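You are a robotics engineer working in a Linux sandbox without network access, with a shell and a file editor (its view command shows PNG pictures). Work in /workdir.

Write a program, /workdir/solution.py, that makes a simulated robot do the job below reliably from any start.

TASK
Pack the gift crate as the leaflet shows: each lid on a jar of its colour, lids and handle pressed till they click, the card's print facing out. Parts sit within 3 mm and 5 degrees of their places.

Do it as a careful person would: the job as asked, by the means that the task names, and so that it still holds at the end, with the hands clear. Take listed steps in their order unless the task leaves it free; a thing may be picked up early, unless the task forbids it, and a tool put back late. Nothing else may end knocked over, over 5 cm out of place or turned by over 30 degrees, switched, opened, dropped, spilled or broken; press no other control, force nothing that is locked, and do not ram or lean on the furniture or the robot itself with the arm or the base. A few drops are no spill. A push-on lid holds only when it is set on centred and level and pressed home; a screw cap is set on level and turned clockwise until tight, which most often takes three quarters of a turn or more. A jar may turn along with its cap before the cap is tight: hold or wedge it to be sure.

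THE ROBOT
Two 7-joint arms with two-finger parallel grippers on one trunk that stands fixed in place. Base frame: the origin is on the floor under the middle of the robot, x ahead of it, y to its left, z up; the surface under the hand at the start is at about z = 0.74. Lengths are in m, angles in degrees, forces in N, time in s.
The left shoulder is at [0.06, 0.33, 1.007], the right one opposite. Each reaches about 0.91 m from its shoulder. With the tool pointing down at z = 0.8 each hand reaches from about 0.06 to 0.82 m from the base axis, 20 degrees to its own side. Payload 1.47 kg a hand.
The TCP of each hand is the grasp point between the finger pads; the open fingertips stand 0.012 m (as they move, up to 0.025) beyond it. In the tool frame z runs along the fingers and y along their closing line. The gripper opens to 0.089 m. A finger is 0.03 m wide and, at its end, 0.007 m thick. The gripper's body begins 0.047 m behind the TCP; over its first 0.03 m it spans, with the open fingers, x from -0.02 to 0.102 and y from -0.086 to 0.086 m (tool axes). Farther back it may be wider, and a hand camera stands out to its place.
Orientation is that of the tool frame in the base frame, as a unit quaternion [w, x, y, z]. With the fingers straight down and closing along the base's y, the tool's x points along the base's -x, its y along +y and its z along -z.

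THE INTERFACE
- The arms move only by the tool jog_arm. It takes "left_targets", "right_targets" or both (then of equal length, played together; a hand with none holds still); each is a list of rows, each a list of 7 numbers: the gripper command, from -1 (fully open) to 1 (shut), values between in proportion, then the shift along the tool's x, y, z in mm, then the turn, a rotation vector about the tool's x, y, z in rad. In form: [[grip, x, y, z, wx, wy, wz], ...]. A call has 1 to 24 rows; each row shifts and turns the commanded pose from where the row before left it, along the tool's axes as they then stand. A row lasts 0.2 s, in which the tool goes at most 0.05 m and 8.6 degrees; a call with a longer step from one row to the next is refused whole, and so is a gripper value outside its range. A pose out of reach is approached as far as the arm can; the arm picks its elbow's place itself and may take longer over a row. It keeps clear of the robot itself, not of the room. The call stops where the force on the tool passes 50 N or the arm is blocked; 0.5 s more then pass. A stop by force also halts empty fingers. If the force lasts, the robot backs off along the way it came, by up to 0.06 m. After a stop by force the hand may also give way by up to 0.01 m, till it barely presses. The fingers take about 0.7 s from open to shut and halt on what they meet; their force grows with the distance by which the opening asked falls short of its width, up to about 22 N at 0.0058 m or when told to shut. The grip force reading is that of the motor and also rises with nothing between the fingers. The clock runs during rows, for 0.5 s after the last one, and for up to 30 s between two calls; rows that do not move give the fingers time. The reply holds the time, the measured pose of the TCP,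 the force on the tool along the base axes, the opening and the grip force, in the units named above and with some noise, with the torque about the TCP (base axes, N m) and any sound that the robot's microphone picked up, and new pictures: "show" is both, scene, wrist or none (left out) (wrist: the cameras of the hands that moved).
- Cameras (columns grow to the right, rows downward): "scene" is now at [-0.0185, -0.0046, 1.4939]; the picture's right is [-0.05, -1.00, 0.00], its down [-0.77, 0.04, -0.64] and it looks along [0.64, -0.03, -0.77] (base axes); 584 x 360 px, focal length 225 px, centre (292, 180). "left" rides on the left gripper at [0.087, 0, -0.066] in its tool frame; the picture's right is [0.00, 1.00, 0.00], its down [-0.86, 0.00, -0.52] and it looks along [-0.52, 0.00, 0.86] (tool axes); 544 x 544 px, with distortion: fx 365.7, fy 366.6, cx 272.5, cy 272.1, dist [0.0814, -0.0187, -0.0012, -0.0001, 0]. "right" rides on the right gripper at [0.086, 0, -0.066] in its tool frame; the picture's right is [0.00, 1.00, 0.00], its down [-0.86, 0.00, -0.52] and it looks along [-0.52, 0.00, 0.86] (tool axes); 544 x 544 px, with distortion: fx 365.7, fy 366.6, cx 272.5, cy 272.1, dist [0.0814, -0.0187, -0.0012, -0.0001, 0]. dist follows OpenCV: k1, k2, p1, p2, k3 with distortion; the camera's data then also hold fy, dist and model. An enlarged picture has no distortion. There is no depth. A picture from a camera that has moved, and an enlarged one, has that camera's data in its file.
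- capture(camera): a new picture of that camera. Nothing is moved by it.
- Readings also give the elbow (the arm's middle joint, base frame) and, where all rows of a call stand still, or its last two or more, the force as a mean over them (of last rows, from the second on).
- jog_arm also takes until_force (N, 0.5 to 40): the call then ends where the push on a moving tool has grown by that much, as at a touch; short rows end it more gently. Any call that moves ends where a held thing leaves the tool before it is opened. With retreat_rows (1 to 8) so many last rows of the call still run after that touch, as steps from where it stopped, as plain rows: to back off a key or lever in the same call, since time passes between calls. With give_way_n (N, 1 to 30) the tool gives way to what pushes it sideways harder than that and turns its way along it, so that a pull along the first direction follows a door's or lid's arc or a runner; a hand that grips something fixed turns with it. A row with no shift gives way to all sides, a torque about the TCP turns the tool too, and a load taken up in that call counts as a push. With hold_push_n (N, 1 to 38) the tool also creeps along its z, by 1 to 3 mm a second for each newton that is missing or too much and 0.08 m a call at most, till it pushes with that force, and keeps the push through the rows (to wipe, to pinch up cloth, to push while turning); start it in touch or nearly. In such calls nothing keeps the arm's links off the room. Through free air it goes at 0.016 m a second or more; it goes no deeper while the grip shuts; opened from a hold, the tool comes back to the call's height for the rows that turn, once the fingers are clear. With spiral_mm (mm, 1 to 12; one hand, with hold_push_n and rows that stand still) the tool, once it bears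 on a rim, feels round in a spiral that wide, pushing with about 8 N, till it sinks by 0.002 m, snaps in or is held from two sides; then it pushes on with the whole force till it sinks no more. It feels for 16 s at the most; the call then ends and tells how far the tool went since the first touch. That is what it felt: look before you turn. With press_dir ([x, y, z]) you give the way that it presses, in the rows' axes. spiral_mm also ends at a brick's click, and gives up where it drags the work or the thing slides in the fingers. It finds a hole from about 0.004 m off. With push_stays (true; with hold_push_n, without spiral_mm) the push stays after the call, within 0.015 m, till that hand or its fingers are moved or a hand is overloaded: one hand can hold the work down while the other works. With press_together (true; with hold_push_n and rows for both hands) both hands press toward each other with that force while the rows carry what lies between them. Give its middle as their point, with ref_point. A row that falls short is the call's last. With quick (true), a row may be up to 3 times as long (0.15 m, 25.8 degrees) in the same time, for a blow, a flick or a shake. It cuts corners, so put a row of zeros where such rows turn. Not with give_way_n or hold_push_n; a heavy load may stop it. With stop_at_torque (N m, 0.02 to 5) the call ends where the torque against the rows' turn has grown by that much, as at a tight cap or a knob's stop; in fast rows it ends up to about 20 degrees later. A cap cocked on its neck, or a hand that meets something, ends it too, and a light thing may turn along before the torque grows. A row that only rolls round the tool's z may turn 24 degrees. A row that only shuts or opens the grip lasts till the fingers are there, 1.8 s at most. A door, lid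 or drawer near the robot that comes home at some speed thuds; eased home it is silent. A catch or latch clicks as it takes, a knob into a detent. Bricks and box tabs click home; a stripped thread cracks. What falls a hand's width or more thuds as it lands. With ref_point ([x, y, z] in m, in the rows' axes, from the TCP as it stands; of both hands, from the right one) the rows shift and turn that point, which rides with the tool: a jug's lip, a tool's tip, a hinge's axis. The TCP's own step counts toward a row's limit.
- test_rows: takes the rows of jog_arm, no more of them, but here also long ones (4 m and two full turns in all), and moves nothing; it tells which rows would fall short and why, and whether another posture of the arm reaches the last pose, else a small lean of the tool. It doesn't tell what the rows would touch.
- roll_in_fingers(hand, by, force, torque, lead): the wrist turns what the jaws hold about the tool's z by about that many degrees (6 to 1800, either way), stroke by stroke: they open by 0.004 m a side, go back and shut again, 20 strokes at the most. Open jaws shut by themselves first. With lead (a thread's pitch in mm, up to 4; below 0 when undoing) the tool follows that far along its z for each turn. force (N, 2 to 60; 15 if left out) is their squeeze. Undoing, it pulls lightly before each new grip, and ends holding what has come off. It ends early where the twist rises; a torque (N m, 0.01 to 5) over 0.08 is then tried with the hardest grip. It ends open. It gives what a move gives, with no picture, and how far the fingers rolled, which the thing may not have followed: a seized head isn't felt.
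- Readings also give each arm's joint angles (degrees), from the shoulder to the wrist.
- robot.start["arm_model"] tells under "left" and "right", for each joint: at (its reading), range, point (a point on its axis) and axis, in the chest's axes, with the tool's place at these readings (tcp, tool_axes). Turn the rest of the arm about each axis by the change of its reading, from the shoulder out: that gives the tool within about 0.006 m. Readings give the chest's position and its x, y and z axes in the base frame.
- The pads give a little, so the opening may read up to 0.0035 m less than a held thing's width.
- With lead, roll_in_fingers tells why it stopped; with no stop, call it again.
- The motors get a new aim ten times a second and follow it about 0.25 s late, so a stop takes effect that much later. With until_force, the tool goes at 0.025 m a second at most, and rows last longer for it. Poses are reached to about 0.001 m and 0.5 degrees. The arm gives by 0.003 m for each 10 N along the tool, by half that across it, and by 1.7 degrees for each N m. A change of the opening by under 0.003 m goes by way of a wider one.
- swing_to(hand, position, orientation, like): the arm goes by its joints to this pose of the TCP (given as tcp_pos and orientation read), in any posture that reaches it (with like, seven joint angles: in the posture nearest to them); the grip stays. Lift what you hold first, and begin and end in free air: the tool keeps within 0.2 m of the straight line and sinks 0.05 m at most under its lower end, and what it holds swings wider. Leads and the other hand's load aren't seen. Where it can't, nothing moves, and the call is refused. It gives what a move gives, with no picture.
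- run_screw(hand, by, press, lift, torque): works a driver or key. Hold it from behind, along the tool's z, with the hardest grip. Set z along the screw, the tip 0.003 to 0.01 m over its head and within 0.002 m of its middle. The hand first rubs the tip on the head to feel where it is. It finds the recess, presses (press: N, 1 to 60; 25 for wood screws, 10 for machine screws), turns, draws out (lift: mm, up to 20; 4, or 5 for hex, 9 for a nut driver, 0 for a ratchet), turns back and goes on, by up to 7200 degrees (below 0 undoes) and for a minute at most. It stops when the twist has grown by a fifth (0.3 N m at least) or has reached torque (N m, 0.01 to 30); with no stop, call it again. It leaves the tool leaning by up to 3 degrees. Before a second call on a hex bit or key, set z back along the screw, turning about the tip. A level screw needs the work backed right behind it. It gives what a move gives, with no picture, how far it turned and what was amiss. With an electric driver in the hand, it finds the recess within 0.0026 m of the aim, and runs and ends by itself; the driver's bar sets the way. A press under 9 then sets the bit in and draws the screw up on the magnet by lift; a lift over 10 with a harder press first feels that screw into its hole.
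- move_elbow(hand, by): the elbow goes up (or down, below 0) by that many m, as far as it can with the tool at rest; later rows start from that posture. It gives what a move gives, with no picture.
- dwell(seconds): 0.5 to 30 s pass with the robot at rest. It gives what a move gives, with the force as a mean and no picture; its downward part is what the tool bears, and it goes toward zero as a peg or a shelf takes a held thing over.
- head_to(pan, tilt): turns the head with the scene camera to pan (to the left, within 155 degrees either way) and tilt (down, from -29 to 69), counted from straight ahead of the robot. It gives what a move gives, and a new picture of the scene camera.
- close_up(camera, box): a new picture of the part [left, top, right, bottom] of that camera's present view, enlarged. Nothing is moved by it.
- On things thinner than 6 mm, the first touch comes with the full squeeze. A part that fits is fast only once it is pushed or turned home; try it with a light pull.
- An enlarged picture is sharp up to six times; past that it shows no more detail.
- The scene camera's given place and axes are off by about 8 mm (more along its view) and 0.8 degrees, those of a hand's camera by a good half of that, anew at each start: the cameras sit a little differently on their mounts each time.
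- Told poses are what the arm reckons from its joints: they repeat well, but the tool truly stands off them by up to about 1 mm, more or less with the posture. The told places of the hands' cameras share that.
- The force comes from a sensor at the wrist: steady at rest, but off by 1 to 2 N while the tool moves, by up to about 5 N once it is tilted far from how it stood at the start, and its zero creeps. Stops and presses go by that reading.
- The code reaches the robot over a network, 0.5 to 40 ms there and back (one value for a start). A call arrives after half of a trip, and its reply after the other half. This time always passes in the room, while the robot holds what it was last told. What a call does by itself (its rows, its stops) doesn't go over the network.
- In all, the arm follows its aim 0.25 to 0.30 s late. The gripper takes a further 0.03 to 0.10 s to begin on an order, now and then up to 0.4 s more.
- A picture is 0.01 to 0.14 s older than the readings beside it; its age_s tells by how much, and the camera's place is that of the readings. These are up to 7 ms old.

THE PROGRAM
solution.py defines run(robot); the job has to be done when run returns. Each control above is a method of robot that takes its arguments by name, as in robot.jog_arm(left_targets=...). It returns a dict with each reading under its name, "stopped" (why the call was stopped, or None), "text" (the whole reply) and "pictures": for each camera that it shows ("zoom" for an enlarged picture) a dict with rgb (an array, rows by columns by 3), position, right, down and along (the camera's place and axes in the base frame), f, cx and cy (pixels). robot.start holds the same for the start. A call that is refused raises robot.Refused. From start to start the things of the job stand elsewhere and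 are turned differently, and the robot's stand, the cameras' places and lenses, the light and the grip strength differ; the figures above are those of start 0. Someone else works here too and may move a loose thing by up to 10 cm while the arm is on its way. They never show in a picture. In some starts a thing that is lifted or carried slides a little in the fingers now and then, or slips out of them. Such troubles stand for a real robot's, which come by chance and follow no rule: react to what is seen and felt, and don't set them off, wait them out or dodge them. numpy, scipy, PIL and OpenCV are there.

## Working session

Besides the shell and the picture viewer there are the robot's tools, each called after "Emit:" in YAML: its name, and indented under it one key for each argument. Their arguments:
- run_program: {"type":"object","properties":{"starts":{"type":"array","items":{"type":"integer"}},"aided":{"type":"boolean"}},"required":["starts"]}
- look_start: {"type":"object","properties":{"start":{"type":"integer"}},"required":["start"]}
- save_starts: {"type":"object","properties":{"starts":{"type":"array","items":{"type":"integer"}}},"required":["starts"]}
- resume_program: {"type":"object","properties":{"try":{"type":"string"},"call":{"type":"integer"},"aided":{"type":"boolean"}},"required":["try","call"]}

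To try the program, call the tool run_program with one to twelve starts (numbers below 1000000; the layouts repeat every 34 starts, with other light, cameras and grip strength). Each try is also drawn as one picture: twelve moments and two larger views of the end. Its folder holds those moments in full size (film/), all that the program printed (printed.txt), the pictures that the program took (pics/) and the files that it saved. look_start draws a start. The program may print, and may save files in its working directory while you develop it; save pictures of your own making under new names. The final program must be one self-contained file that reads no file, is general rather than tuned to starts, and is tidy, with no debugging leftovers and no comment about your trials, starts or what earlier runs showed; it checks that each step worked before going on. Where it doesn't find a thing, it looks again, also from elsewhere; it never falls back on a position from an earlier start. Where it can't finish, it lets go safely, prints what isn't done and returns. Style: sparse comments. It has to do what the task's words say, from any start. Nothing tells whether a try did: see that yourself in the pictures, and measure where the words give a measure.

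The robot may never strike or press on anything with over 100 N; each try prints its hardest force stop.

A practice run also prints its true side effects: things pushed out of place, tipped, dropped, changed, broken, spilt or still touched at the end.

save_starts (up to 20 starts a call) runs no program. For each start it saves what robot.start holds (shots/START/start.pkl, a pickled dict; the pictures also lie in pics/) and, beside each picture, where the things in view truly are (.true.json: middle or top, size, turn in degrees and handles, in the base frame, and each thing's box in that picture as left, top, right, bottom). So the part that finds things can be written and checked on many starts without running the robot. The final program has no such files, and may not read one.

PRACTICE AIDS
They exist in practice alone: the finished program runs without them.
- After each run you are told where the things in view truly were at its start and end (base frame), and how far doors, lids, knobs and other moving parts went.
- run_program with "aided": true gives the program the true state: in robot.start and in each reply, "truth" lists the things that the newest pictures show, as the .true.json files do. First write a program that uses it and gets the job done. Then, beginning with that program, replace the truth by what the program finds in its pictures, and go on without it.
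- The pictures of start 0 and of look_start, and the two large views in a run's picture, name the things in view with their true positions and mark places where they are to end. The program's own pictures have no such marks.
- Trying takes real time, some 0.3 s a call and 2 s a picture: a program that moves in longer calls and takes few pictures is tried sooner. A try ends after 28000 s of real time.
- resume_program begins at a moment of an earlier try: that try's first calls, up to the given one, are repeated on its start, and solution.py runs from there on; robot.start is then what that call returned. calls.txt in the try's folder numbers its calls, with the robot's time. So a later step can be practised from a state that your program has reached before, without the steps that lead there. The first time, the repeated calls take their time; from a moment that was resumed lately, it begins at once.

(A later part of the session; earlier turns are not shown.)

View /workdir/runs/036_start32/film/11_1490s.png

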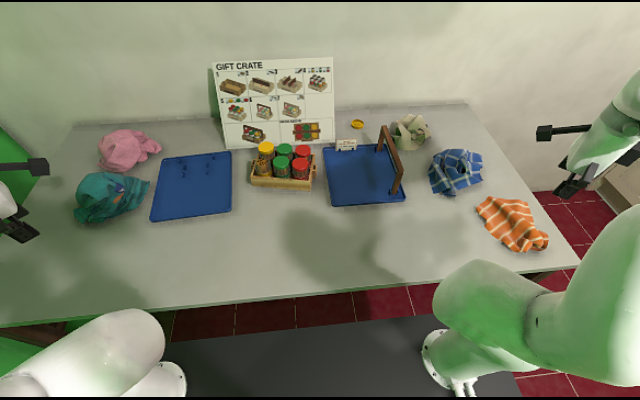

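```bash
cd /workdir; cat dev/lib.py; head -c 600 runs/036_start32/calls.txt; grep -n "stopped\|leav" runs/036_start32/calls.txt | cut -c1-200 | tail; sed -n 640,700p runs/036_start32/calls.txt | cut -c1-160
```

```text
# dev: load the program's parts into one namespace
import glob,sys,os,time,pickle
_src=''.join(open(f).read() for f in sorted(glob.glob('/workdir/dev/p[0-9]_*.py')))
open('/tmp/prog.py','w').write(_src)
def note(*a): pass
exec(compile(_src,'/tmp/prog.py','exec'))
from ds import *
from mont import mont
np.set_printoptions(suppress=True,linewidth=200,precision=4)
def tool_of(e):
    st=e['state'];w,x,y,z=st[e['h']+'_orientation'];return frame(st[e['h']+'_tcp_pos'],Rotation.from_quat([x,y,z,w]).as_matrix())
def views_of(L):
    cams={'scene':Camera('scene'),'right':Camera('right',inverse(tool_of(L[5]))@told_pose(L[5]['pic'])),'left':Camera('left',inverse(tool_of(L[11]))@told_pose(L[11]['pic']))};V=[]
    for e in L:
        body=[] if e['h']=='scene' else [s.at(tool_of(e)) for s in finger_solids(e['state'][e['h']+'_width'])]
        V.append(View(cams[e['h']],e['pic'],body,None if e['h']=='scene' else tool_of(e)))
    return cams,V
def truth_of(L):
    out=[];
    for e in L[:1]:
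        for t in e['truth']:
            c=t['centre'];T=frame((c[0],c[1],t['foot_top_z'][0]))@turn('z',t['yaw'])
            if t['name']=='gift crate':T=T@shift(0,.0036,0)
            out.append((t['name'],T))
    return out
def ortho(v,T,xr,yr,res):
    x,y=np.meshgrid(np.arange(*xr,res),np.arange(yr[1],yr[0],-res))
    uv=v.project(apply(T,np.stack([x,y,0*x],-1))).astype(np.float32)
    return cv2.remap(v.rgb,uv[...,0],uv[...,1],cv2.INTER_CUBIC).clip(0,255).astype(np.uint8)
def draw(v,pts,col=(255,0,255),im=None,k=1):
    if im is None: im=cv2.resize(v.rgb.astype(np.uint8),None,fx=k,fy=k,interpolation=cv2.INTER_CUBIC)
    if len(pts):
        for u in (v.project(pts)+.5)*k-.5: cv2.circle(im,tuple(int(round(a*16)) for a in u),10,col,-1,cv2.LINE_AA,4)
    return im
def calibrated(s,L=None):
    L=L or one(s);cams,V=views_of(L);c=pickle.load(open('/workdir/dev/cal.pkl','rb'))[s]
    for n in cams: cams[n].error=c.get(n,np.zeros(6))
    return L,cams,V,c['crate']
def grid_on(im,xr,yr,res,step=.01):
    im=im.astype(np.uint8).copy();g=im.copy()
    for u in np.arange(np.ceil(xr[0]/step-1e-6),xr[1]/step)*step:
        x=int(round((u-xr[0])/res));cv2.line(g,(x,0),(x,im.shape[0]),(0,255,255),1)
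        for a in(im,g):cv2.putText(a,f'{u*1000:.0f}',(x+2,im.shape[0]-4),0,.35,(0,0,255))
    for v in np.arange(np.ceil(yr[0]/step-1e-6),yr[1]/step)*step:
        y=int(round((yr[1]-v)/res));cv2.line(g,(0,y),(im.shape[1],y),(0,255,255),1)
        for a in(im,g):cv2.putText(a,f'{v*1000:.0f}',(2,y-2),0,.35,(0,0,255))
    return cv2.addWeighted(im,.75,g,.25,0)

def true_parts(L):
    P=[]
    for n,T in truth_of(L):
        sh={'gift crate':CRATE,'long divider':LONG,'short divider':SHORT,'gift card':CARD}.get(n) or (JAR if 'jar' in n else LID)
        if sh is SHORT:T=T@turn('z',-90)
        P.append(Part(sh,T,{'chilli':'red','celery':'green','cheese':'yellow'}.get(n.split()[0],n.split()[0]) if sh in(JAR,LID) else ''))
    card=[p for p in P if p.shape is CARD][0];t2=card.pose@inverse(CLIPS[1][1][1]);t1=P[1].pose@inverse(CLIPS[0][0][1])
    return P+[Part(HANDLE,t2@CLIPS[1][0][1]),Part(TRAY,t1),Part(TRAY,t2),Part(LEAFLET,shift(round(t2[0,3]/.05-.2)*.05+.01+.177,round((t2[1,3]+.04)/.05)*.05-.04+.28,TABLE))]
def ground_of(P):
    def ground(T):
        T=T.copy();T[2,3]=TABLE+TRAY_FLOOR*any((np.abs(apply(inverse(p.pose),T[:3,3])[:2])<(.14,.125)).all() for p in P if p.shape is TRAY);return T
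    return ground
SH={s.name:s for s in(CRATE,TRAY,LEAFLET,WALL,LONG,SHORT,CARD,HANDLE,JAR,LID)}
def runlog(name): return pickle.load(open(f'/workdir/runs/{name}/log.pkl','rb'))
def view_of(e):
    c=Camera(e['side'],e['mount']);c.error=e['error'];c.white=e['white']
    return View(c,e['pic'],[s.at(e['tool']) for s in finger_solids(e['opening'])],e['tool'])
def bench_of(e):
    B=Bench([]);B.crate=Part(CRATE,e['crate'])
    for n,c,T,pl in e['parts']:
        p=Part(SH[n],T,c,place=pl);(B.trays if n=='tray' else B.furniture if n in('leaflet','wall') else B.parts).append(p)
    return B
def overlay(e,k=1,load=True):
    v=view_of(e);B=bench_of(e);im=None;own=SH[e['load'][0]].at(e['tool']@e['grasp']) if e['load'] else []
    for p in [B.crate]+B.parts:
        im=draw(v,apply(p.pose,p.shape.outline(p.pose,v,B.screens(p)+own)[0]),(255,0,255),im,k)
    if e['load'] and load:
        T=e['tool']@e['grasp'];im=draw(v,apply(T,SH[e['load'][0]].outline(T,v)[0]),(0,255,255),im,k)
    return im
def show(items,cols=3,k=1):
    ims=[];lab=[];cache={}
    for n,i in items:
        L=cache.setdefault(n,None) or runlog(n);cache[n]=L;ims.append(overlay(L[i],k));lab.append(f"{n} {i} {L[i]['tag']}")
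    mont(ims,cols,labels=lab)
def true_pose(e,p):
    t=min((t for t in e['truth'] if p.shape.name.split()[-1] in t['name'].split()),key=lambda t:np.linalg.norm(np.array(t['centre'][:2])-p.pose[:2,3]))
    return shift(*t['centre'][:2],p.pose[2,3])
def crop(v,T,half=90,k=3,lines=None,z=.045):
    c=v.project(apply(T,[[0,0,z]]))[0].round().astype(int).clip(0,v.size-1);im=draw(v,apply(T,lines) if lines is not None else [],k=k)
    im=np.pad(im,((half*k,)*2,(half*k,)*2,(0,0)));return im[c[1]*k:(c[1]+2*half)*k,c[0]*k:(c[0]+2*half)*k]
class FR:
    start={'arm_model':{'left':{'point':[[.06,.33,0]]},'right':{'point':[[.06,-.33,0]]}}}
def fake_arms():
    rd={'chest position':[0,0,1.007],'left_orientation':[0,0,1,0],'right_orientation':[0,0,1,0],'left_tcp_pos':[.4,.2,1],'right_tcp_pos':[.4,-.2,1],'left_width':.088,'right_width':.088}
    return [Arm(FR,s,rd) for s in('left','right')]
1 2.2 s swing_to
2 5.4 s swing_to
3 6.5 s head_to
4 6.6 s close_up
5 8.1 s move_elbow
6 12.7 s jog_arm
7 13.7 s dwell
8 13.8 s capture
9 14.9 s move_elbow
10 17.6 s jog_arm
11 18.6 s dwell
12 18.7 s capture
13 19.6 s move_elbow
14 22.7 s jog_arm
15 23.8 s dwell
16 23.8 s capture
17 24.7 s move_elbow
18 28.1 s jog_arm
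19 29.1 s dwell
20 29.1 s capture
21 32.7 s jog_arm
22 33.6 s move_elbow
23 38.1 s jog_arm
24 40.5 s swing_to
25 41.3 s move_elbow
26 45.3 s jog_arm
27 46.4 s dwell
28 46.4 s capture
29 47.5 s move_elbow
30 50.1 s jog_arm
31 51.1 s dwell
32 51.1 s capture
33 52.0 s move_elbow
34 5640 1096.3 s jog_arm
641 1097.3 s jog_arm
642 1098.5 s jog_arm
643 1099.5 s dwell
644 1099.5 s capture
645 1101.4 s jog_arm
646 1103.2 s jog_arm
647 1103.9 s jog_arm
648 1104.7 s jog_arm
649 1105.5 s jog_arm
650 1106.2 s jog_arm
651 1108.8 s jog_arm
652 1109.8 s jog_arm
653 1111.8 s jog_arm
654 1112.8 s dwell
655 1112.8 s capture
656 1115.6 s jog_arm
657 1117.6 s jog_arm
658 1118.4 s jog_arm
659 1119.1 s jog_arm
660 1119.9 s jog_arm
661 1120.7 s jog_arm
662 1123.4 s jog_arm
663 1124.3 s jog_arm
664 1125.2 s move_elbow
665 1128.0 s jog_arm
666 1128.9 s move_elbow
667 1133.7 s jog_arm
668 1134.7 s dwell
669 1134.8 s capture
670 1135.7 s jog_arm
671 1137.3 s move_elbow
672 1142.1 s jog_arm
673 1143.6 s swing_to
674 1144.5 s move_elbow
675 1147.3 s jog_arm
676 1148.3 s dwell
677 1148.3 s capture
678 1150.2 s jog_arm
679 1152.0 s jog_arm
680 1152.7 s jog_arm
681 1153.5 s jog_arm
682 1154.3 s jog_arm
683 1155.0 s jog_arm
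684 1157.6 s jog_arm
685 1158.6 s jog_arm
686 1159.8 s jog_arm
687 1160.8 s dwell
688 1160.8 s capture
689 1163.0 s jog_arm
690 1164.7 s jog_arm
691 1165.5 s jog_arm
692 1166.3 s jog_arm
693 1167.0 s jog_arm
694 1169.6 s jog_arm
695 1170.5 s jog_arm
696 1171.8 s jog_arm
697 1172.8 s dwell
698 1172.8 s capture
699 1174.8 s jog_arm
700 1176.7 s jog_arm
```

```bash
cd /workdir; cat dev/p7_plan.py
```

```text
# ---------------------------------------------------------------- ways to hold the parts

@dataclass(eq=False)
class Grip:
    """The tool's pose in a part's axes, the width between the pads, and how much the grip is disliked."""
    pose: np.ndarray
    width: float
    cost: float = 0.0
    slack: float = 0.016
    leans: tuple = (0,)     # at which the fingers may come to a plate; shutting them straightens it
    shallow: bool = False   # the fingertips have to come right down to what the part lies on
    rough: bool = False     # it leaves in doubt how the part sits

    @property
    def approach(self):
        return self.width + self.slack

    @property
    def release(self):
        return self.width + (0.018 if self.rough else 0.009 if self.width > 0.01 else 0.007)

    def at(self, T):
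        return replace(self, pose=T @ self.pose)


@dataclass
class Handling:
    grips: list
    rescue: list        # grips for a part that has fallen over
    spins: tuple        # turns about its upright that leave the part the same
    rise_out: float     # straight lift out of its spot
    rise_in: float      # straight descent into its place
    entry: float        # height over its place at which it first meets it
    caught: float       # height under which it has surely gone in
    touch: float = LIGHT_TOUCH
    press: tuple = ()
    clicks: bool = False


def grip_at(point, inset, width, tilt, yaw=0):
    """The tool's pose with the point (mm) between the pads, inset mm behind their tips."""
    return tool_pose(np.divide(point, 1000), yaw, tilt) @ shift(z=inset / 1000 - fingertip(width))


def low_grip(x, height, width, tilt, yaw=0):
    """The tool's pose with the pads' lowest corner at that height."""
    slant = np.radians(abs(tilt))
    from_corner = min(15, 2.5 / max(np.sin(slant), 0.01))
    pose = grip_at((x, 0, height + from_corner * np.sin(slant)), 0, width, tilt, yaw)
    return pose @ shift(x=np.sign(tilt) * (15 - from_corner) / 1000)


def top_grips(height, width, offsets, yaws=(0,), leans=mirrored(0, 3.5, 7), tilts=span(30, 10)):
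    return [Grip(grip_at((k * offset, 0, height), 0, width, tilt, yaw), width, (tilt / 14) ** 2 + cost, leans=leans)
            for offset, cost in offsets for k in BOTH[:1 + (offset > 0)] for tilt in tilts for yaw in yaws]


def pinches(shape, offsets):
    """Grips on the faces of a plate that leans, stands on its head or has little room."""
    _, half_width, half_height = shape.solids[0].half
    kinds = (13, 0.016, (0, 8, 16, 25), 0), (13, 0.026, (35, 45), 0), (7, 0.008, (0, 8, 16), DETOUR)
    return [Grip(flip @ grip_at((x, 0, 2000 * half_height - depth), 0, 2 * half_width, tilt), 2 * half_width,
                 DETOUR + cost + (tilt / 14) ** 2 + abs(x) / 30, slack, mirrored(*leans))
            for flip in shape.flips[:None if shape is CARD else 2] for depth, slack, leans, cost in kinds
            for x in mirrored(*offsets) for tilt in mirrored(0, 15, 30)]


def flat_grips(shape, offsets, rolls=(0, 8, 16, 24, 32)):
    """Grips from edge to edge on a plate or bar that lies on its side, level or sloping."""
    body, grips = shape.solids[0], []
    choices = BOTH[:1 + (shape is CARD)], mirrored(*rolls), HALF_TURNS, mirrored(*offsets), mirrored(0, 10, 20)
    for face, roll, yaw, x, tilt in itertools.product(*choices):
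        lying = turn("x", 90 * face + roll)
        _, across, up = np.abs(lying[:3, :3]) @ body.half
        pose = body.pose @ lying @ shift(z=-up) @ low_grip(x, max(0.5, 1000 * body.half[1] - 5), 2 * across, tilt, yaw)
        cost = DETOUR + (tilt / 8) ** 2 + abs(roll) / 3
        grips.append(Grip(pose, 2 * across, cost, 0.011, shallow=shape is not HANDLE, rough=roll != 0))
    return grips


def jar_grips(height, tilts, cost=0):
    return [Grip(grip_at((0, 0, height), 11, 0.0515, k * tilt), 0.0515, cost + min(tilt / 10, 6) ** 2)
            for tilt in tilts for k in BOTH]


def lid_grips(tilts, cost=0):
    return [Grip(low_grip(0, 1.7, 0.0525, k * tilt), 0.0525, cost + (tilt / 8) ** 2) for tilt in tilts for k in BOTH]


DETOUR, LAYING = 9, 50
HALF_TURNS, ANY_SPIN = (0, 180), tuple(np.arange(0, 360, 7.5))
TILTS = range(0, 64, 7)
FEELERS = ((0, 0), (0, 0), (1.5, 0), (-1.5, 0), (0, 1.5), (0, -1.5), (3, 0), (-3, 0))
HANDLING = {
    LONG: Handling(top_grips(24, 0.004, ((12, 0), (55, 2))),
                   flat_grips(LONG, (0, 15, 42, 62, 80)) + pinches(LONG, (12, 55, 72, 86)), HALF_TURNS,
                   rise_out=0.02, rise_in=0.05, entry=0.041, caught=0.025, touch=4, press=(7,)),
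    SHORT: Handling(top_grips(24, 0.004, ((26, 0), (38, 1))),
                    flat_grips(SHORT, (0, 20, 35, 48)) + pinches(SHORT, (22, 40, 55)), HALF_TURNS,
                    rise_out=0.02, rise_in=0.05, entry=0.041, caught=0.018, touch=4, press=(7,)),
    CARD: Handling(top_grips(48, 0.003, ((0, 0), (32, 0.5)), HALF_TURNS, tilts=span(40, 10)),
                   flat_grips(CARD, (0, 15, 28)) + pinches(CARD, (0, 30)), (0,),
                   rise_out=0.02, rise_in=0.06, entry=0.008, caught=0.005),
    HANDLE: Handling(top_grips(100, 0.018, ((0, 0), (55, 3)), leans=(0,)),
                     flat_grips(HANDLE, (0, 50), (0, 20)), HALF_TURNS,
                     rise_out=0.03, rise_in=0.06, entry=0.032, caught=0.022, touch=8, press=(12, 20, 28), clicks=True),
    JAR: Handling(jar_grips(61, TILTS) + jar_grips(67, TILTS[2:5], 3),
                  jar_grips(50, (45, 55, 65)) + jar_grips(22, (80, 90, 105, 120, 135)), ANY_SPIN,
                  rise_out=0.04, rise_in=0.095, entry=0.041, caught=0.012),
    LID: Handling(lid_grips(TILTS), [grip.at(UPSIDE_DOWN) for grip in lid_grips(TILTS[:5], DETOUR)], ANY_SPIN,
                  rise_out=0.012, rise_in=0.03, entry=0.009, caught=0.005, press=(8, 12), clicks=True)}


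# ---------------------------------------------------------------- planning

NO_WAY = np.inf, None
CRUISE = TABLE + 0.12
MEETING = shift(0.44, 0, 1.02)
RIM_OPENING, BAR_OPENING = 0.022, 0.034


@dataclass
class Pick:
    arm: Arm
    grip: Grip
    pose: np.ndarray


def slant(T):
    return np.degrees(np.arccos(np.clip(-T[2, 2], -1, 1)))


def strain(arm, T, rise=0.0, spare=0.005):
    """How near a pose, and the way straight up from it, come to the arm's limits."""
    stretch, roll = arm.posture(T)
    if any(np.less(apart(T, barred), (0.02, 12)).all() for barred in arm.barred):
        return np.inf
    stretch = max(stretch, arm.posture(shift(z=rise) @ T)[0])
    if not (STRETCH[0] < stretch < STRETCH[1] - spare and abs(roll) < ROLL_LIMIT - 2000 * spare):
        return np.inf
    return max(0, stretch - 0.615) / 0.015 + (roll / 130) ** 4 + abs(roll - arm.posture(arm.aim)[1]) / 300


def easiest(arm, poses, rise, points, solids, spare=0.005):
    """Of tool poses with their costs, the one that is best in reach and has the clearest way down to it."""
    best = NO_WAY
    for cost, T in sorted(((cost + strain(arm, T, rise, spare), T) for cost, T in poses), key=lambda option: option[0]):
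        room = 0.012 * (apply(T, points[points[:, 2] < -0.045])[:, 2].min() > TABLE + 0.01)
        for lift in np.arange(0, 0.13, 0.02):
            if room < 0.0015 or cost + 0.012 / room - 1 >= best[0]:
                break
            room = clearance(apply(arm.drawn_in(shift(z=lift) @ T), points), solids, room)
        else:
            if room >= 0.0015:
                best = min(best, (cost + 0.012 / room - 1, T), key=lambda option: option[0])
    return best


def above(solids, part):
    near = np.array([*part.pose[:2, 3], part.foot]) + [[-0.35, -0.35, 0.001], [0.35, 0.35, 1]]
    return [s for s in solids if (s.bounds[1] > near[0]).all() and (s.bounds[0] < near[1]).all()]


def taking(arm, part, grip, solids):
    way, pivot = HANDLING[part.shape], frame(apply(grip.pose, (0, 0, fingertip(grip.width) - 0.006)))
    poses = [(abs(lean) / 2, part.pose @ turn("z", spin) @ pivot @ turn("x", lean) @ inverse(pivot) @ grip.pose)
             for spin in way.spins for lean in grip.leans]
    points = hand_points(grip.approach if part.place is None else grip.release, grip.width)
    if part.astray:
        poses = [(cost + (slant(T) / 10) ** 2 + (T[2, 1] / 0.15) ** 2, T) for cost, T in poses
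                 if slant(T) < 55 and (points @ T[2, :3]).min() + T[2, 3] > part.foot - 0.0005]
    return easiest(arm, poses, way.rise_out, points, solids)


def putting(arm, shape, pose, grip, solids, spare=0.005):
    way = HANDLING[shape]
    poses = [(0, pose @ turn("z", spin) @ grip.pose) for spin in way.spins if slant(pose @ grip.pose) < 70]
    points = hand_points(grip.release, grip.width)
    return easiest(arm, poses, way.rise_in, points, above(solids, Part(shape, pose)), spare)


def endings_of(arm, shape, goal, solids):
    return {grip: grip.cost + putting(arm, shape, goal, grip, solids)[0]
            for grip in HANDLING[shape].grips if slant(grip.pose) < 32}


def can_put(arms, shape, goal, solids, spare=0.005):
    return any(putting(arm, shape, goal, grip, solids, spare)[0] < np.inf
               for grip in HANDLING[shape].grips for arm in arms if slant(grip.pose) < 32)


def meeting(giver, taker, given, taken):
    """Cost and pose of a part between the hands, such that each wrist is on its own side."""
    wrists = [apply(grip.pose, (0, 0, -0.247)) for grip in (given, taken)]
    y = unit(wrists[0] - wrists[1]) * giver.sign
    x = unit(np.cross(y, given.pose[:3, 1] if abs(y @ given.pose[:3, 1]) < 0.5 else given.pose[:3, 0]))
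    axes = frame((given.pose[:3, 3] + taken.pose[:3, 3]) / 2, np.c_[x, y, np.cross(x, y)])
    options = [NO_WAY]
    for pose in (MEETING @ turn("y", angle) @ inverse(axes) for angle in range(0, 360, 15)):
        hands = [(giver, pose @ given.pose), (taker, pose @ taken.pose)]
        if all(slant(T) < 100 for _, T in hands):
            options.append((sum(strain(arm, T) + (slant(T) / 90) ** 2 + abs(T[0, 2] - 0.2) for arm, T in hands), pose))
    return min(options, key=lambda option: option[0])


def handover(giver, taker, shape, grip, endings, detour=np.inf):
    """Cost, the part's pose and the taker's grip for one pass; a grip that is no use at the goal costs the detour."""
    way, best = HANDLING[shape], NO_WAY
    hand = hand_solids(grip.pose, grip.approach) + hand_solids(grip.pose, grip.width)
    for other, cost in sorted(((g, min(cost, g.cost + detour)) for g, cost in endings.items()), key=lambda e: e[1]):
        for taken in (other.at(turn("z", spin)) for spin in way.spins if spin % 90 == 0 and cost < best[0]):
            points = apply(taken.pose, hand_points(taken.approach, taken.width))
            wrist = points[np.linalg.norm(points, axis=1) > 0.17]
            room = min(clearance(points, hand), clearance(wrist, hand, 0.09) / 3)
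            if room > 0.006 and cost + 0.03 / room < best[0]:
                effort, pose = meeting(giver, taker, grip, taken)
                best = min(best, (cost + 0.03 / room + effort, (pose, taken)), key=lambda option: option[0])
    return best


def plan_handover(giver, taker, goal, solids):
    """The next pass; where one pass gives no grip that is of use at the goal, it looks two passes further."""
    shape, grip = giver.load.shape, giver.grip
    if grip.rough:
        return None
    costs = {arm: endings_of(arm, shape, goal, solids) for arm in (giver, taker)}
    if not shape.side and not handover(giver, taker, shape, grip, costs[taker])[1]:
        interim = [g.at(flip) for g in HANDLING[shape].grips if 25 < slant(g.pose) < 35
                   for flip in shape.flips[:1 + (shape is CARD)]]
        for arm, other in ((giver, taker), (taker, giver)):
            costs[arm].update({g: DETOUR + handover(arm, other, shape, g, costs[other])[0] for g in interim})
    return handover(giver, taker, shape, grip, costs[taker], 12 * DETOUR)[1]


def can_stop_over(shape, grip):
    return bool(shape.side) and slant(grip.pose) < 70


def plan_pick(arms, part, goal, solids):
    way, best, near = HANDLING[part.shape], NO_WAY, above(solids, part)
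    endings = {arm: endings_of(arm, part.shape, goal, solids) for arm in arms}
    last = min(cost for arm in arms for cost in endings[arm].values())
    grips = way.grips + sorted(way.rescue * part.astray, key=lambda grip: (grip.rough, grip.cost))
    for direct, grip, (arm, other) in itertools.product((True, False), grips, (arms, arms[::-1])):
        rest = endings[arm].get(grip, np.inf) if direct else grip.cost + DETOUR + last + LAYING * grip.rough
        if rest < best[0]:
            cost, T = taking(arm, part, grip, near)
            if not (direct or grip.rough or can_stop_over(part.shape, grip)) and cost + rest < best[0]:
                passing = handover(arm, other, part.shape, grip, endings[other], 3 * DETOUR)[0] - last
                rest += min(passing, LAYING) if part.astray else passing
            if cost + rest < best[0]:
                best = cost + rest, Pick(arm, grip, T)
    return best


def farness(arms, part):
    return min(np.linalg.norm((part.middle - arm.shoulder)[:2]) for arm in arms)


def swept(solids, motion):
    """The solids as a thing meets them at the middle and at the end of its motion."""
    back = inverse(motion)
    return [s.at(T) for T in (back, twist(0.5 * np.r_[back[:3, 3], rotvec(back)])) for s in solids]


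def sweeping(arms, poses, motion, points, still, riding):
    """Cost, arm and pose from which a hand can make a level motion, clear of still and of riding solids."""
    solids, best = still + swept(still, motion) + riding, NO_WAY
    for arm in arms:
        both_ends = [(cost + strain(arm, motion @ T), T) for cost, T in poses]
        cost, T = easiest(arm, both_ends, 0.01, points, solids)
        best = min(best, (cost, (arm, T)), key=lambda option: option[0])
    return best


def plan_tray_slide(arms, tray, pose, bench):
    riders = [tray] + [p for p in bench.parts if bench.ground(frame(p.middle))[2, 3] > TABLE]
    rims = [tray.pose @ turn("z", side) @ shift(y=half) for side, half in ((0, 0.1235), (90, 0.1385), (180, 0.1235))]
    poses = [((tilt / 14) ** 2 + abs(x) / 100, rim @ low_grip(x, 6, 0.004, tilt, yaw))
             for rim in rims for x in mirrored(0, 50, 95) for tilt in mirrored(0, 10, 20) for yaw in HALF_TURNS]
    return sweeping(arms, poses, pose @ inverse(tray.pose), hand_points(RIM_OPENING, 0.004), bench.solids(*riders),
                    [s for p in riders[1:] for s in p.solids] + tray.solids[len(TRAY.solids):])


def plan_crate_slide(arms, pose, bench):
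    motion, still = pose @ inverse(bench.crate.pose), bench.solids(bench.crate, *bench.packed)
    skin = apply(bench.crate.pose, CRATE.skin)
    if clearance(skin, swept(still, motion)) < min(0.008, clearance(skin, still)) - 0.002:
        return NO_WAY
    poses = [(grip.cost, p.pose @ turn("z", k) @ grip.pose)
             for p in bench.packed if p.shape is HANDLE for grip in HANDLING[HANDLE].grips for k in HALF_TURNS]
    return sweeping(arms, poses, motion, hand_points(BAR_OPENING, 0.018), still,
                    [s for p in bench.packed if p.shape is not HANDLE for s in p.solids])


def fingertips_at(points, way, tilts):
    """Poses of the shut fingers with their lowest corner on one of the points; they do not lean back from the way."""
    ahead = np.degrees(np.arctan2(way[1], way[0]))
    poses = [(i + tilt / 20, frame(point) @ low_grip(0, 0, 0, k * tilt, ahead + yaw))
             for i, point in enumerate(points) for yaw in range(0, 360, 90)
             for tilt in tilts for k in BOTH[:1 + (tilt > 0)]]
    return [(cost, T) for cost, T in poses if T[:3, 2] @ way < 1e-6]


def plan_shove(arms, part, goal, solids):
    """The arm, its pose behind or on top of a part, the way that frees the part best, and whether it is on top."""
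    skin, middle, near = apply(part.pose, part.shape.skin), part.solids[0].pose[:3, 3], above(solids, part)
    room, options = min(0, clearance(skin, near)), []
    for angle, length in itertools.product(range(0, 360, 90), (0.03, 0.06)):
        ahead = turn("z", heading(part.pose) + angle)[:3, 0]
        rear = skin[np.abs(np.cross(ahead, skin - middle)[:, 2]) < 0.012]
        rear = rear[rear @ ahead < (rear @ ahead).min() + 0.005]
        edge = np.r_[(middle + ahead * ((rear - middle) @ ahead).min())[:2], rear[:, 2].min() + 0.001]
        behind = [edge - ahead * distance for distance in (0.012, 0.02, 0.028)]
        top = np.r_[middle[:2], skin[np.linalg.norm((skin - middle)[:, :2], axis=1) < 0.008][:, 2].max(initial=0)]
        for on_top, points in enumerate((behind, [top])):
            way = ahead * (length + 0.005 * (not on_top))
            effort, push = sweeping(arms, fingertips_at(points, way, (0, 15, 30, 45)), frame(way), hand_points(0),
                                    near, [] if on_top else part.solids)
            if push:
                after = replace(part, pose=frame(ahead * length) @ part.pose)
                blocked = any(clearance(skin + f * length * ahead, near) < room - 0.001 for f in (0.3, 0.6, 1))
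                rest = np.inf if blocked else plan_pick(arms, after, goal, solids)[0]
                cost = min(rest, 300) + 100 * (blocked + on_top) + effort + 500 * max(0.6, farness(arms, after))
                options.append((cost, (*push, way, bool(on_top))))
                break
    return min(options, key=lambda option: option[0], default=NO_WAY)[1]


def free_spots(arm, toward, solids):
    half = arm.load.shape.solids[0].half[0]
    xs = np.arange(TABLE_EDGE + 0.04 + half, 0.66, 0.02)
    spots = np.stack(np.meshgrid(xs, np.arange(-0.44, 0.38, 0.02), [TABLE]), -1).reshape(-1, 3)
    ends = span(half - 0.02, 0.02)[:, None, None] * [1, 0, 0] + [0, 0, 0.01]
    room = np.min([s.distance(spots + ends).min(0) for s in solids], axis=0)
    merit = np.minimum(room, 0.09) - 0.1 * np.linalg.norm(spots - (toward[:3, 3] + arm.shoulder) / 2, axis=1)
    return [frame(spots[i]) for i in np.argsort(-merit) if room[i] > 0.045][:120:4]


def plan_stopover(arms, arm, goal, solids):
    shape, best = arm.load.shape, NO_WAY
    for T in free_spots(arm, goal, solids):
        cost = putting(arm, shape, T, arm.grip, solids)[0]
        if cost < min(best[0], 2 * DETOUR):
            best = min(best, (cost + plan_pick(arms, Part(shape, T), goal, solids)[0], T), key=lambda option: option[0])
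        if best[0] < DETOUR:
            break
    if best[1] is None:
        raise Trouble(f"there is no room to put the {arm.load} down")
    return best[1]


def plan_laying(arm, solids):
    """The tool's pose with its load resting on a free spot, whichever way up it is in the fingers."""
    ways_up = [turn(axis, angle) @ arm.grip.pose for axis in "xy" for angle in (90, -90, 180)]
    hand = arm.grip.pose if slant(arm.grip.pose) < 50 else min(ways_up, key=slant)
    skin = apply(hand @ inverse(arm.grip.pose), arm.load.shape.skin)
    hand = frame(-np.r_[skin.mean(0)[:2], apply(hand, arm.points)[:, 2].min()]) @ hand
    poses = [(i / 3 + abs(np.sin(np.radians(yaw))) * 3, spot @ turn("z", yaw) @ hand)
             for i, spot in enumerate(free_spots(arm, MEETING, solids)) for yaw in range(0, 360, 45)]
    T = easiest(arm, poses, 0.05, arm.points, solids)[1]
    return shift(z=TABLE - apply(arm.aim, arm.points)[:, 2].min()) @ arm.aim if T is None else T


def threading(arm, T):
    """Poses that slide the card down the crate's wall into its holder, one corner first; T is the last of all."""
    along_toward_up_tilt = ((-3, -2.5, 41, 5), (-3, -2.5, 19, 5), (-3, 1.5, 18, 5), (-3, 1.5, 10, 5),
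                            (1.8, 1.2, 10, 5), (1.8, 1, 9.5, 2.5), (1.8, 0.8, 9, 0), (0, 0, 7, 0))
    home, grip = T @ inverse(arm.grip.pose), arm.grip.pose
    ways = [[home @ frame(np.array([k * (40 + u), v, z]) / 1000) @ turn("y", k * tilt) @ shift(-0.04 * k) @ grip
             for u, v, z, tilt in along_toward_up_tilt] for k in BOTH]
    return min(ways, key=lambda poses: arm.posture(poses[0])[0])


def hover(arm, T, solids):
    points = arm.points
    for lift in max(0, CRUISE - apply(T, points)[:, 2].min()) + np.arange(0, 0.25, 0.015):
        pose = arm.drawn_in(shift(z=lift) @ T)
        if clearance(apply(pose, points), solids) > 0.02:
            return pose
    raise Trouble("there is no room for the hand")


def route(arm, goal, solids):
    """Poses up, across and down to the goal; the wrist turns the way round that its last joint allows."""
    def across(a, b, extra, step):
        return [arm.drawn_in(T) for T in between(a, b, extra, step)]

    def jump(extra):
        return np.abs(np.diff([arm.posture(T)[1] for T in [arm.aim] + across(arm.aim, goal, extra, 0.045)])).max()

    extra, points = min((0, 360, -360), key=lambda extra: (jump(extra) > 90, abs(extra))), arm.points
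    for floor in min(arm.aim[2, 3], goal[2, 3]) + np.arange(0, 0.3, 0.02):
        a, b = (arm.drawn_in(shift(z=max(0, floor - T[2, 3])) @ T) for T in (arm.aim, goal))
        if all(clearance(apply(T, points), solids, 0.02) > 0.018 for T in across(a, b, extra, 0.015)[1:]):
            return between(arm.aim, a) + across(a, b, extra, 0.045) + between(b, goal)
    raise Trouble("there is no free way for the hand")


def gaze(arm, target, yaw, tilt, distance):
    mount = arm.camera.mount
    return tool_pose(target, yaw, tilt) @ frame(rotation=mount[:3, :3]) @ shift(z=-distance) @ inverse(mount)


def viewpoint(arm, target, roll, distance, solids):
    """A tool pose from which the hand's camera looks at the target; with roll 0 it is on the far side."""
    x, y, _ = target - arm.shoulder
    yaw = np.degrees(np.arctan2(y, x)) + arm.sign * (180 - roll)
    poses = [hover(arm, gaze(arm, target, yaw, tilt, distance), solids)
             for tilt in (0, 10, -10, 20, -20, 30, -30, 40, 50, 60)]

    def squint(T):
        x, y, z = apply(inverse(T @ arm.camera.mount), target)
        return max(np.hypot(x, y) / z, 0.1) + (abs(arm.posture(T)[1]) > ROLL_LIMIT - 10)

    return min(poses, key=squint)
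```

```bash
cd /workdir; cat dev/p2_arm.py; cat dev/p1_model.py
```

```text
# ---------------------------------------------------------------- arms

MAX_OPENING = 0.0888
STRETCH = (0.19, 0.646)
ROLL_LIMIT = 158
TOUCH, LIGHT_TOUCH = 4, 2.5
FELL_SHORT = "fell short"


class Trouble(Exception):
    """A step did not work; it may be tried again."""


class Lost(Trouble):
    def __init__(self, part, why):
        super().__init__(f"the {part} {why}")
        self.part = part


def tool_pose(position, yaw, tilt=0.0):
    """Fingers down, turned about the vertical, then tilted about their closing line."""
    return frame(position) @ turn("z", yaw) @ DOWN @ turn("y", tilt)


def yaw_and_swing(T):
    q = Rotation.from_matrix((T @ DOWN)[:3, :3]).as_quat()
    yaw = np.degrees(2 * np.arctan2(q[2], q[3]))
    return yaw, rotvec(turn("z", -yaw) @ T @ DOWN)


def between(A, B, extra_turn=0, step=0.045):
    """Poses from A (left out) to B; whatever is upright in the hand at both ends stays so."""
    (ya, sa), (yb, sb) = yaw_and_swing(A), yaw_and_swing(B)
    spin = wrap(yb - ya) + extra_turn
    angle = np.hypot(spin, np.degrees(np.linalg.norm(sb - sa)))
    n = int(max(1, np.ceil(apart(A, B)[0] / step - 1e-6), np.ceil(angle / 7.5)))
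    return [frame(A[:3, 3] + f * (B[:3, 3] - A[:3, 3])) @ turn("z", ya + f * spin)
            @ twist([0, 0, 0, *(sa + f * (sb - sa))]) @ DOWN for f in np.arange(1, n + 1) / n]


class Arm:
    def __init__(self, robot, side, readings):
        self.robot, self.side, self.readings = robot, side, readings
        self.sign = 1 if side == "left" else -1
        self.shoulder = np.array(readings["chest position"]) + robot.start["arm_model"][side]["point"][0]
        self.rest = tool_pose((0.34, 0.53 if side == "left" else -0.60, 1.03), 130 * self.sign)
        self.ready = tool_pose((0.42, 0.22 * self.sign, 1.05), 100 * self.sign)
        self.camera = None
        self.aim = self.pose
        self.command = -1.0
        self.heard = ""
        self.load = self.grip = None
        self.barred = []

    @property
    def pose(self):
        w, x, y, z = self.readings[self.side + "_orientation"]
        return frame(self.readings[self.side + "_tcp_pos"], Rotation.from_quat([x, y, z, w]).as_matrix())

    @property
    def opening(self):
        return self.readings[self.side + "_width"]

    @property
    def load_pose(self):
        return self.pose @ inverse(self.grip.pose)

    @property
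    def points(self):
        """The skin of the hand and of its load, in the tool's axes."""
        points = hand_points(round(self.opening, 3))
        return np.vstack([points, apply(inverse(self.grip.pose), self.load.shape.skin)]) if self.load else points

    def posture(self, T):
        """Distance from shoulder to wrist, and the last joint's angle, with the elbow up."""
        x, y, z = (T[:3, 3] - 0.247 * T[:3, 2] - self.shoulder) @ T[:3, :3]
        return np.hypot(z, np.hypot(x, y) - 0.0757), self.sign * np.degrees(np.arctan2(y, x))

    def drawn_in(self, T):
        inward = unit((self.shoulder - T[:3, 3]) * [1, 1, 0])
        for _ in range(6):
            T = frame(inward * max(0, self.posture(T)[0] - STRETCH[1] + 0.001)) @ T
        return T

    def note(self, reply):
        self.readings.update({k: v for k, v in reply.items() if k != "pictures"})
        self.heard += str(reply.get("heard", ""))
        if self.load and (self.opening < 0.5 * self.grip.width or "left the tool" in str(reply.get("stopped"))):
            self.load.pose, self.aim = self.load_pose, self.pose
            lost, self.load = self.load, None
            raise Lost(lost, "slipped out of the fingers")
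        return reply

    def follow(self, poses, **options):
        """Runs through the poses; returns why the arm stopped, if it did."""
        poses = [T for A, B in zip([self.aim] + poses, poses) for T in between(A, B, step=0.049)]
        for i in range(0, len(poses), 24):
            rows = []
            for T in poses[i:i + 24]:
                step = inverse(self.aim) @ T
                rows.append([self.command, *(step[:3, 3] * 1000).tolist(), *rotvec(step).tolist()])
                self.aim = T
            reply = self.note(self.robot.jog_arm(**{self.side + "_targets": rows}, **options))
            miss = inverse(self.aim) @ self.pose
            if reply["stopped"] or np.greater(apart(self.aim, self.pose), (0.012, 5)).any():
                self.aim = self.pose
                return reply["stopped"] or FELL_SHORT
            self.aim = self.aim @ twist(0.5 * np.r_[miss[:3, 3], rotvec(miss)])
        return None

    def move(self, T, step=0.045, **options):
        return self.follow(between(self.aim, T, step=step), **options)

    def column(self, T, step):
        """Poses straight up or down to T, bent inward only where the arm is too short."""
        heights = self.aim[2, 3] - T[2, 3]
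        base = T if heights > 0 else shift(z=-heights) @ self.aim
        return [self.drawn_in(shift(z=h) @ base) for h in np.linspace(heights, 0, int(abs(heights) / step) + 2)[1:]]

    def lower(self, T, force=TOUCH, step=0.004):
        return self.follow(self.column(T, step), until_force=force)

    def lift(self, height, step=0.01):
        return self.follow(self.column(shift(z=height) @ self.aim, step))

    def feel_along(self, poses):
        """Goes through the poses, yielding to what it meets at its side; returns whether it was held up from below."""
        short = np.zeros(3)
        for T in poses:
            if self.move(frame(short) @ T, step=0.002, until_force=TOUCH):
                short = (self.pose - T)[:3, 3]
                if short[2] > 0.002:
                    return True
        return False

    def rub(self, way):
        self.move(frame(way) @ self.aim, step=0.003, hold_push_n=3, press_dir=(-self.aim[2, :3]).tolist())
        self.aim = self.pose

    def move_over(self, T):
        if self.move(self.drawn_in(shift(z=max(0, self.aim[2, 3] - T[2, 3])) @ T)):
            self.barred.append(T)
            raise Trouble("the hand did not get to its pose")

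    def settle(self, T, tolerance=0.0005):
        for _ in range(4):
            if np.less(apart(self.pose, T), (tolerance, 0.4)).all():
                return
            if self.move(T, step=0.02):
                raise Trouble("the hand did not get to its pose")

    def raise_elbow(self):
        """Rows let the elbow drift outward, where it could meet the wall."""
        with suppress(self.robot.Refused):
            self.note(self.robot.move_elbow(hand=self.side, by=0.2))

    def swing(self, T):
        wrist = T[:3, 3] - 0.247 * T[:3, 2] - self.shoulder
        like = [-self.sign * np.degrees(np.arctan2(wrist[1], wrist[0])), 10, 0, 100, 0, 75, self.posture(T)[1]]
        x, y, z, w = Rotation.from_matrix(T[:3, :3]).as_quat().tolist()
        self.note(self.robot.swing_to(hand=self.side, position=T[:3, 3].tolist(), orientation=[w, x, y, z],
                                      like=[float(a) for a in like]))
        self.aim = self.pose

    def open_to(self, opening):
        before, self.command = self.command, float(np.clip(1 - 2 * opening / MAX_OPENING, -1, 1))
        if self.command != before:
            self.note(self.robot.jog_arm(**{self.side + "_targets": [[self.command, 0, 0, 0, 0, 0, 0]]}))


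# ---------------------------------------------------------------- solids

TABLE, TABLE_EDGE = 0.74, 0.25
TRAY_FLOOR = 0.004
DOWN = turn("y", 180)


@dataclass
class Solid:
    """A box, or a cylinder about its own z."""
    pose: np.ndarray
    half: np.ndarray
    round: bool = False

    def at(self, T):
        return Solid(T @ self.pose, self.half, self.round)

    @cached_property
    def bounds(self):
        size = np.abs(self.pose[:3, :3]) @ self.half
        return self.pose[:3, 3] - size, self.pose[:3, 3] + size

    def distance(self, points):
        q = np.abs((points - self.pose[:3, 3]) @ self.pose[:3, :3])
        if self.round:
            q = np.stack([np.hypot(q[..., 0], q[..., 1]), q[..., 2]], -1) - self.half[1:]
        else:
            q = q - self.half
        return np.linalg.norm(np.maximum(q, 0), axis=-1) + np.minimum(q.max(-1), 0)

    def may_hide(self, eye, points):
        to, rays = self.pose[:3, 3] - eye, unit(points - eye)
        return (to @ to - (rays @ to).max() ** 2) < (np.linalg.norm(self.half) + 0.005) ** 2

    def hides(self, eye, points, grow=0.0):
        back = inverse(self.pose)
        o = apply(back, eye)
        d = apply(back, points) - o
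        d = np.where(np.abs(d) < 1e-9, 1e-9, d)
        half = self.half + grow
        a, b = (-half - o) / d, (half - o) / d
        enter, leave = np.minimum(a, b).max(-1), np.maximum(a, b).min(-1)
        if self.round:
            dd = (d[..., :2] ** 2).sum(-1)
            mid = -(d[..., :2] @ o[:2]) / dd
            chord = mid ** 2 - (o[:2] @ o[:2] - half[0] ** 2) / dd
            root = np.sqrt(np.maximum(chord, 0))
            enter, leave = np.maximum(enter, mid - root), np.minimum(leave, mid + root)
        return (enter < leave) & (enter < 1) & (leave > 0)

    def skin(self, spacing):
        axes = [np.linspace(-h, h, int(np.ceil(2 * h / spacing)) + 1) for h in self.half]
        p = np.stack(np.meshgrid(*axes), -1).reshape(-1, 3)
        p = p[(np.abs(p) > self.half - 1e-9).any(1)]
        if self.round:
            p[:, :2] = unit(p[:, :2]) * np.abs(p[:, :2]).max(1, keepdims=True)
        return apply(self.pose, p)

    def facets(self, spacing):
        """Points spread over the surface, and for each its outward normal times its area."""
        points, areas = [], []
        for normal in np.vstack([np.eye(3), -np.eye(3)]):
            counts = np.where(normal, 1, np.ceil(2 * self.half / spacing))
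            grid = np.stack(np.meshgrid(*[(2 * np.arange(n) + 1) / n - 1 for n in counts]), -1).reshape(-1, 3)
            points.append((grid + normal) * self.half)
            areas += [4 * self.half.prod() * normal / self.half / len(grid)] * len(grid)
        p, a = np.vstack(points), np.array(areas)
        if self.round:
            p[:, :2] = unit(p[:, :2]) * np.abs(p[:, :2]).max(1, keepdims=True)
            a[:, :2] = unit(p[:, :2]) * np.linalg.norm(a[:, :2], axis=1, keepdims=True)
        return apply(self.pose, p), a @ self.pose[:3, :3].T


def block(x, y, z):
    """A box given by its extents in mm; a single number stands for plus and minus that."""
    ends = np.array([(-e, e) if np.isscalar(e) else sorted(e) for e in (x, y, z)]) / 1000
    return Solid(frame(ends.mean(1)), (ends[:, 1] - ends[:, 0]) / 2)


def drum(radius, z):
    return Solid(block(radius, radius, z).pose, block(radius, radius, z).half, True)


def link(a, b, width, thickness):
    a, b = np.array([0, *a]) / 1000, np.array([0, *b]) / 1000
    pose = frame((a + b) / 2) @ turn("x", np.degrees(np.arctan2(b[2] - a[2], b[1] - a[1])))
    return Solid(pose, np.array([width / 2000, np.linalg.norm(b - a) / 2, thickness / 2000]))


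def fingertip(opening):
    """How far the fingertips stand beyond the TCP."""
    return np.sqrt(0.052 ** 2 - (opening / 2 - 0.010) ** 2) - 0.0268


def finger_solids(opening):
    w, tip = opening * 500, fingertip(opening) * 1000
    pivot = (w + 12, tip - 47)
    knuckle = (np.interp(w, (0, 22, 44), (48, 66, 81)), np.interp(w, (0, 22, 44), (-41, -50, -67)))
    one = [block(15, (w, w + 7), (tip - 40, tip)), block(8, (w + 7, w + 14), (tip - 42, tip - 8)),
           block(14, (w + 2, w + 20), (tip - 54, tip - 40)), link(pivot, (22, -52), 28, 12),
           link(pivot, knuckle, 16, 13), link(knuckle, (45, -82), 16, 14)]
    return one + [s.at(turn("z", 180)) for s in one]


PALM = [block((-24, 30), 54, (-90, -47)), block((-36, 38), 56, (-150, -90)), drum(50, (-200, -150)),
        drum(68, (-310, -190)), block((-56, -30), 16, (-126, -78))]
CAMERA_MOUNT = [block(14, 14, 14).at(shift(0.092, 0, -0.083) @ turn("y", -31)),
                block(30, 7, 7).at(shift(0.060, 0, -0.104) @ turn("y", -31))]


def hand_solids(T, opening):
    return [s.at(T) for s in finger_solids(opening) + PALM + CAMERA_MOUNT]


@cache
def hand_points(*openings):
    fingers = [s.skin(0.005) for opening in openings for s in finger_solids(opening)]
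    return np.vstack(fingers + [s.skin(0.014) for s in PALM + CAMERA_MOUNT])


def clearance(points, solids, limit=0.03):
    points = points[points[:, 2] < max((s.bounds[1][2] for s in solids), default=0) + limit]
    low, high = points.min(0, initial=9) - limit, points.max(0, initial=-9) + limit
    best = limit
    for s in solids:
        a, b = s.bounds
        if (a < high).all() and (b > low).all():
            near = points[points[:, 2] < b[2] + limit]
            best = min(best, s.distance(near).min(initial=limit))
    return best
```

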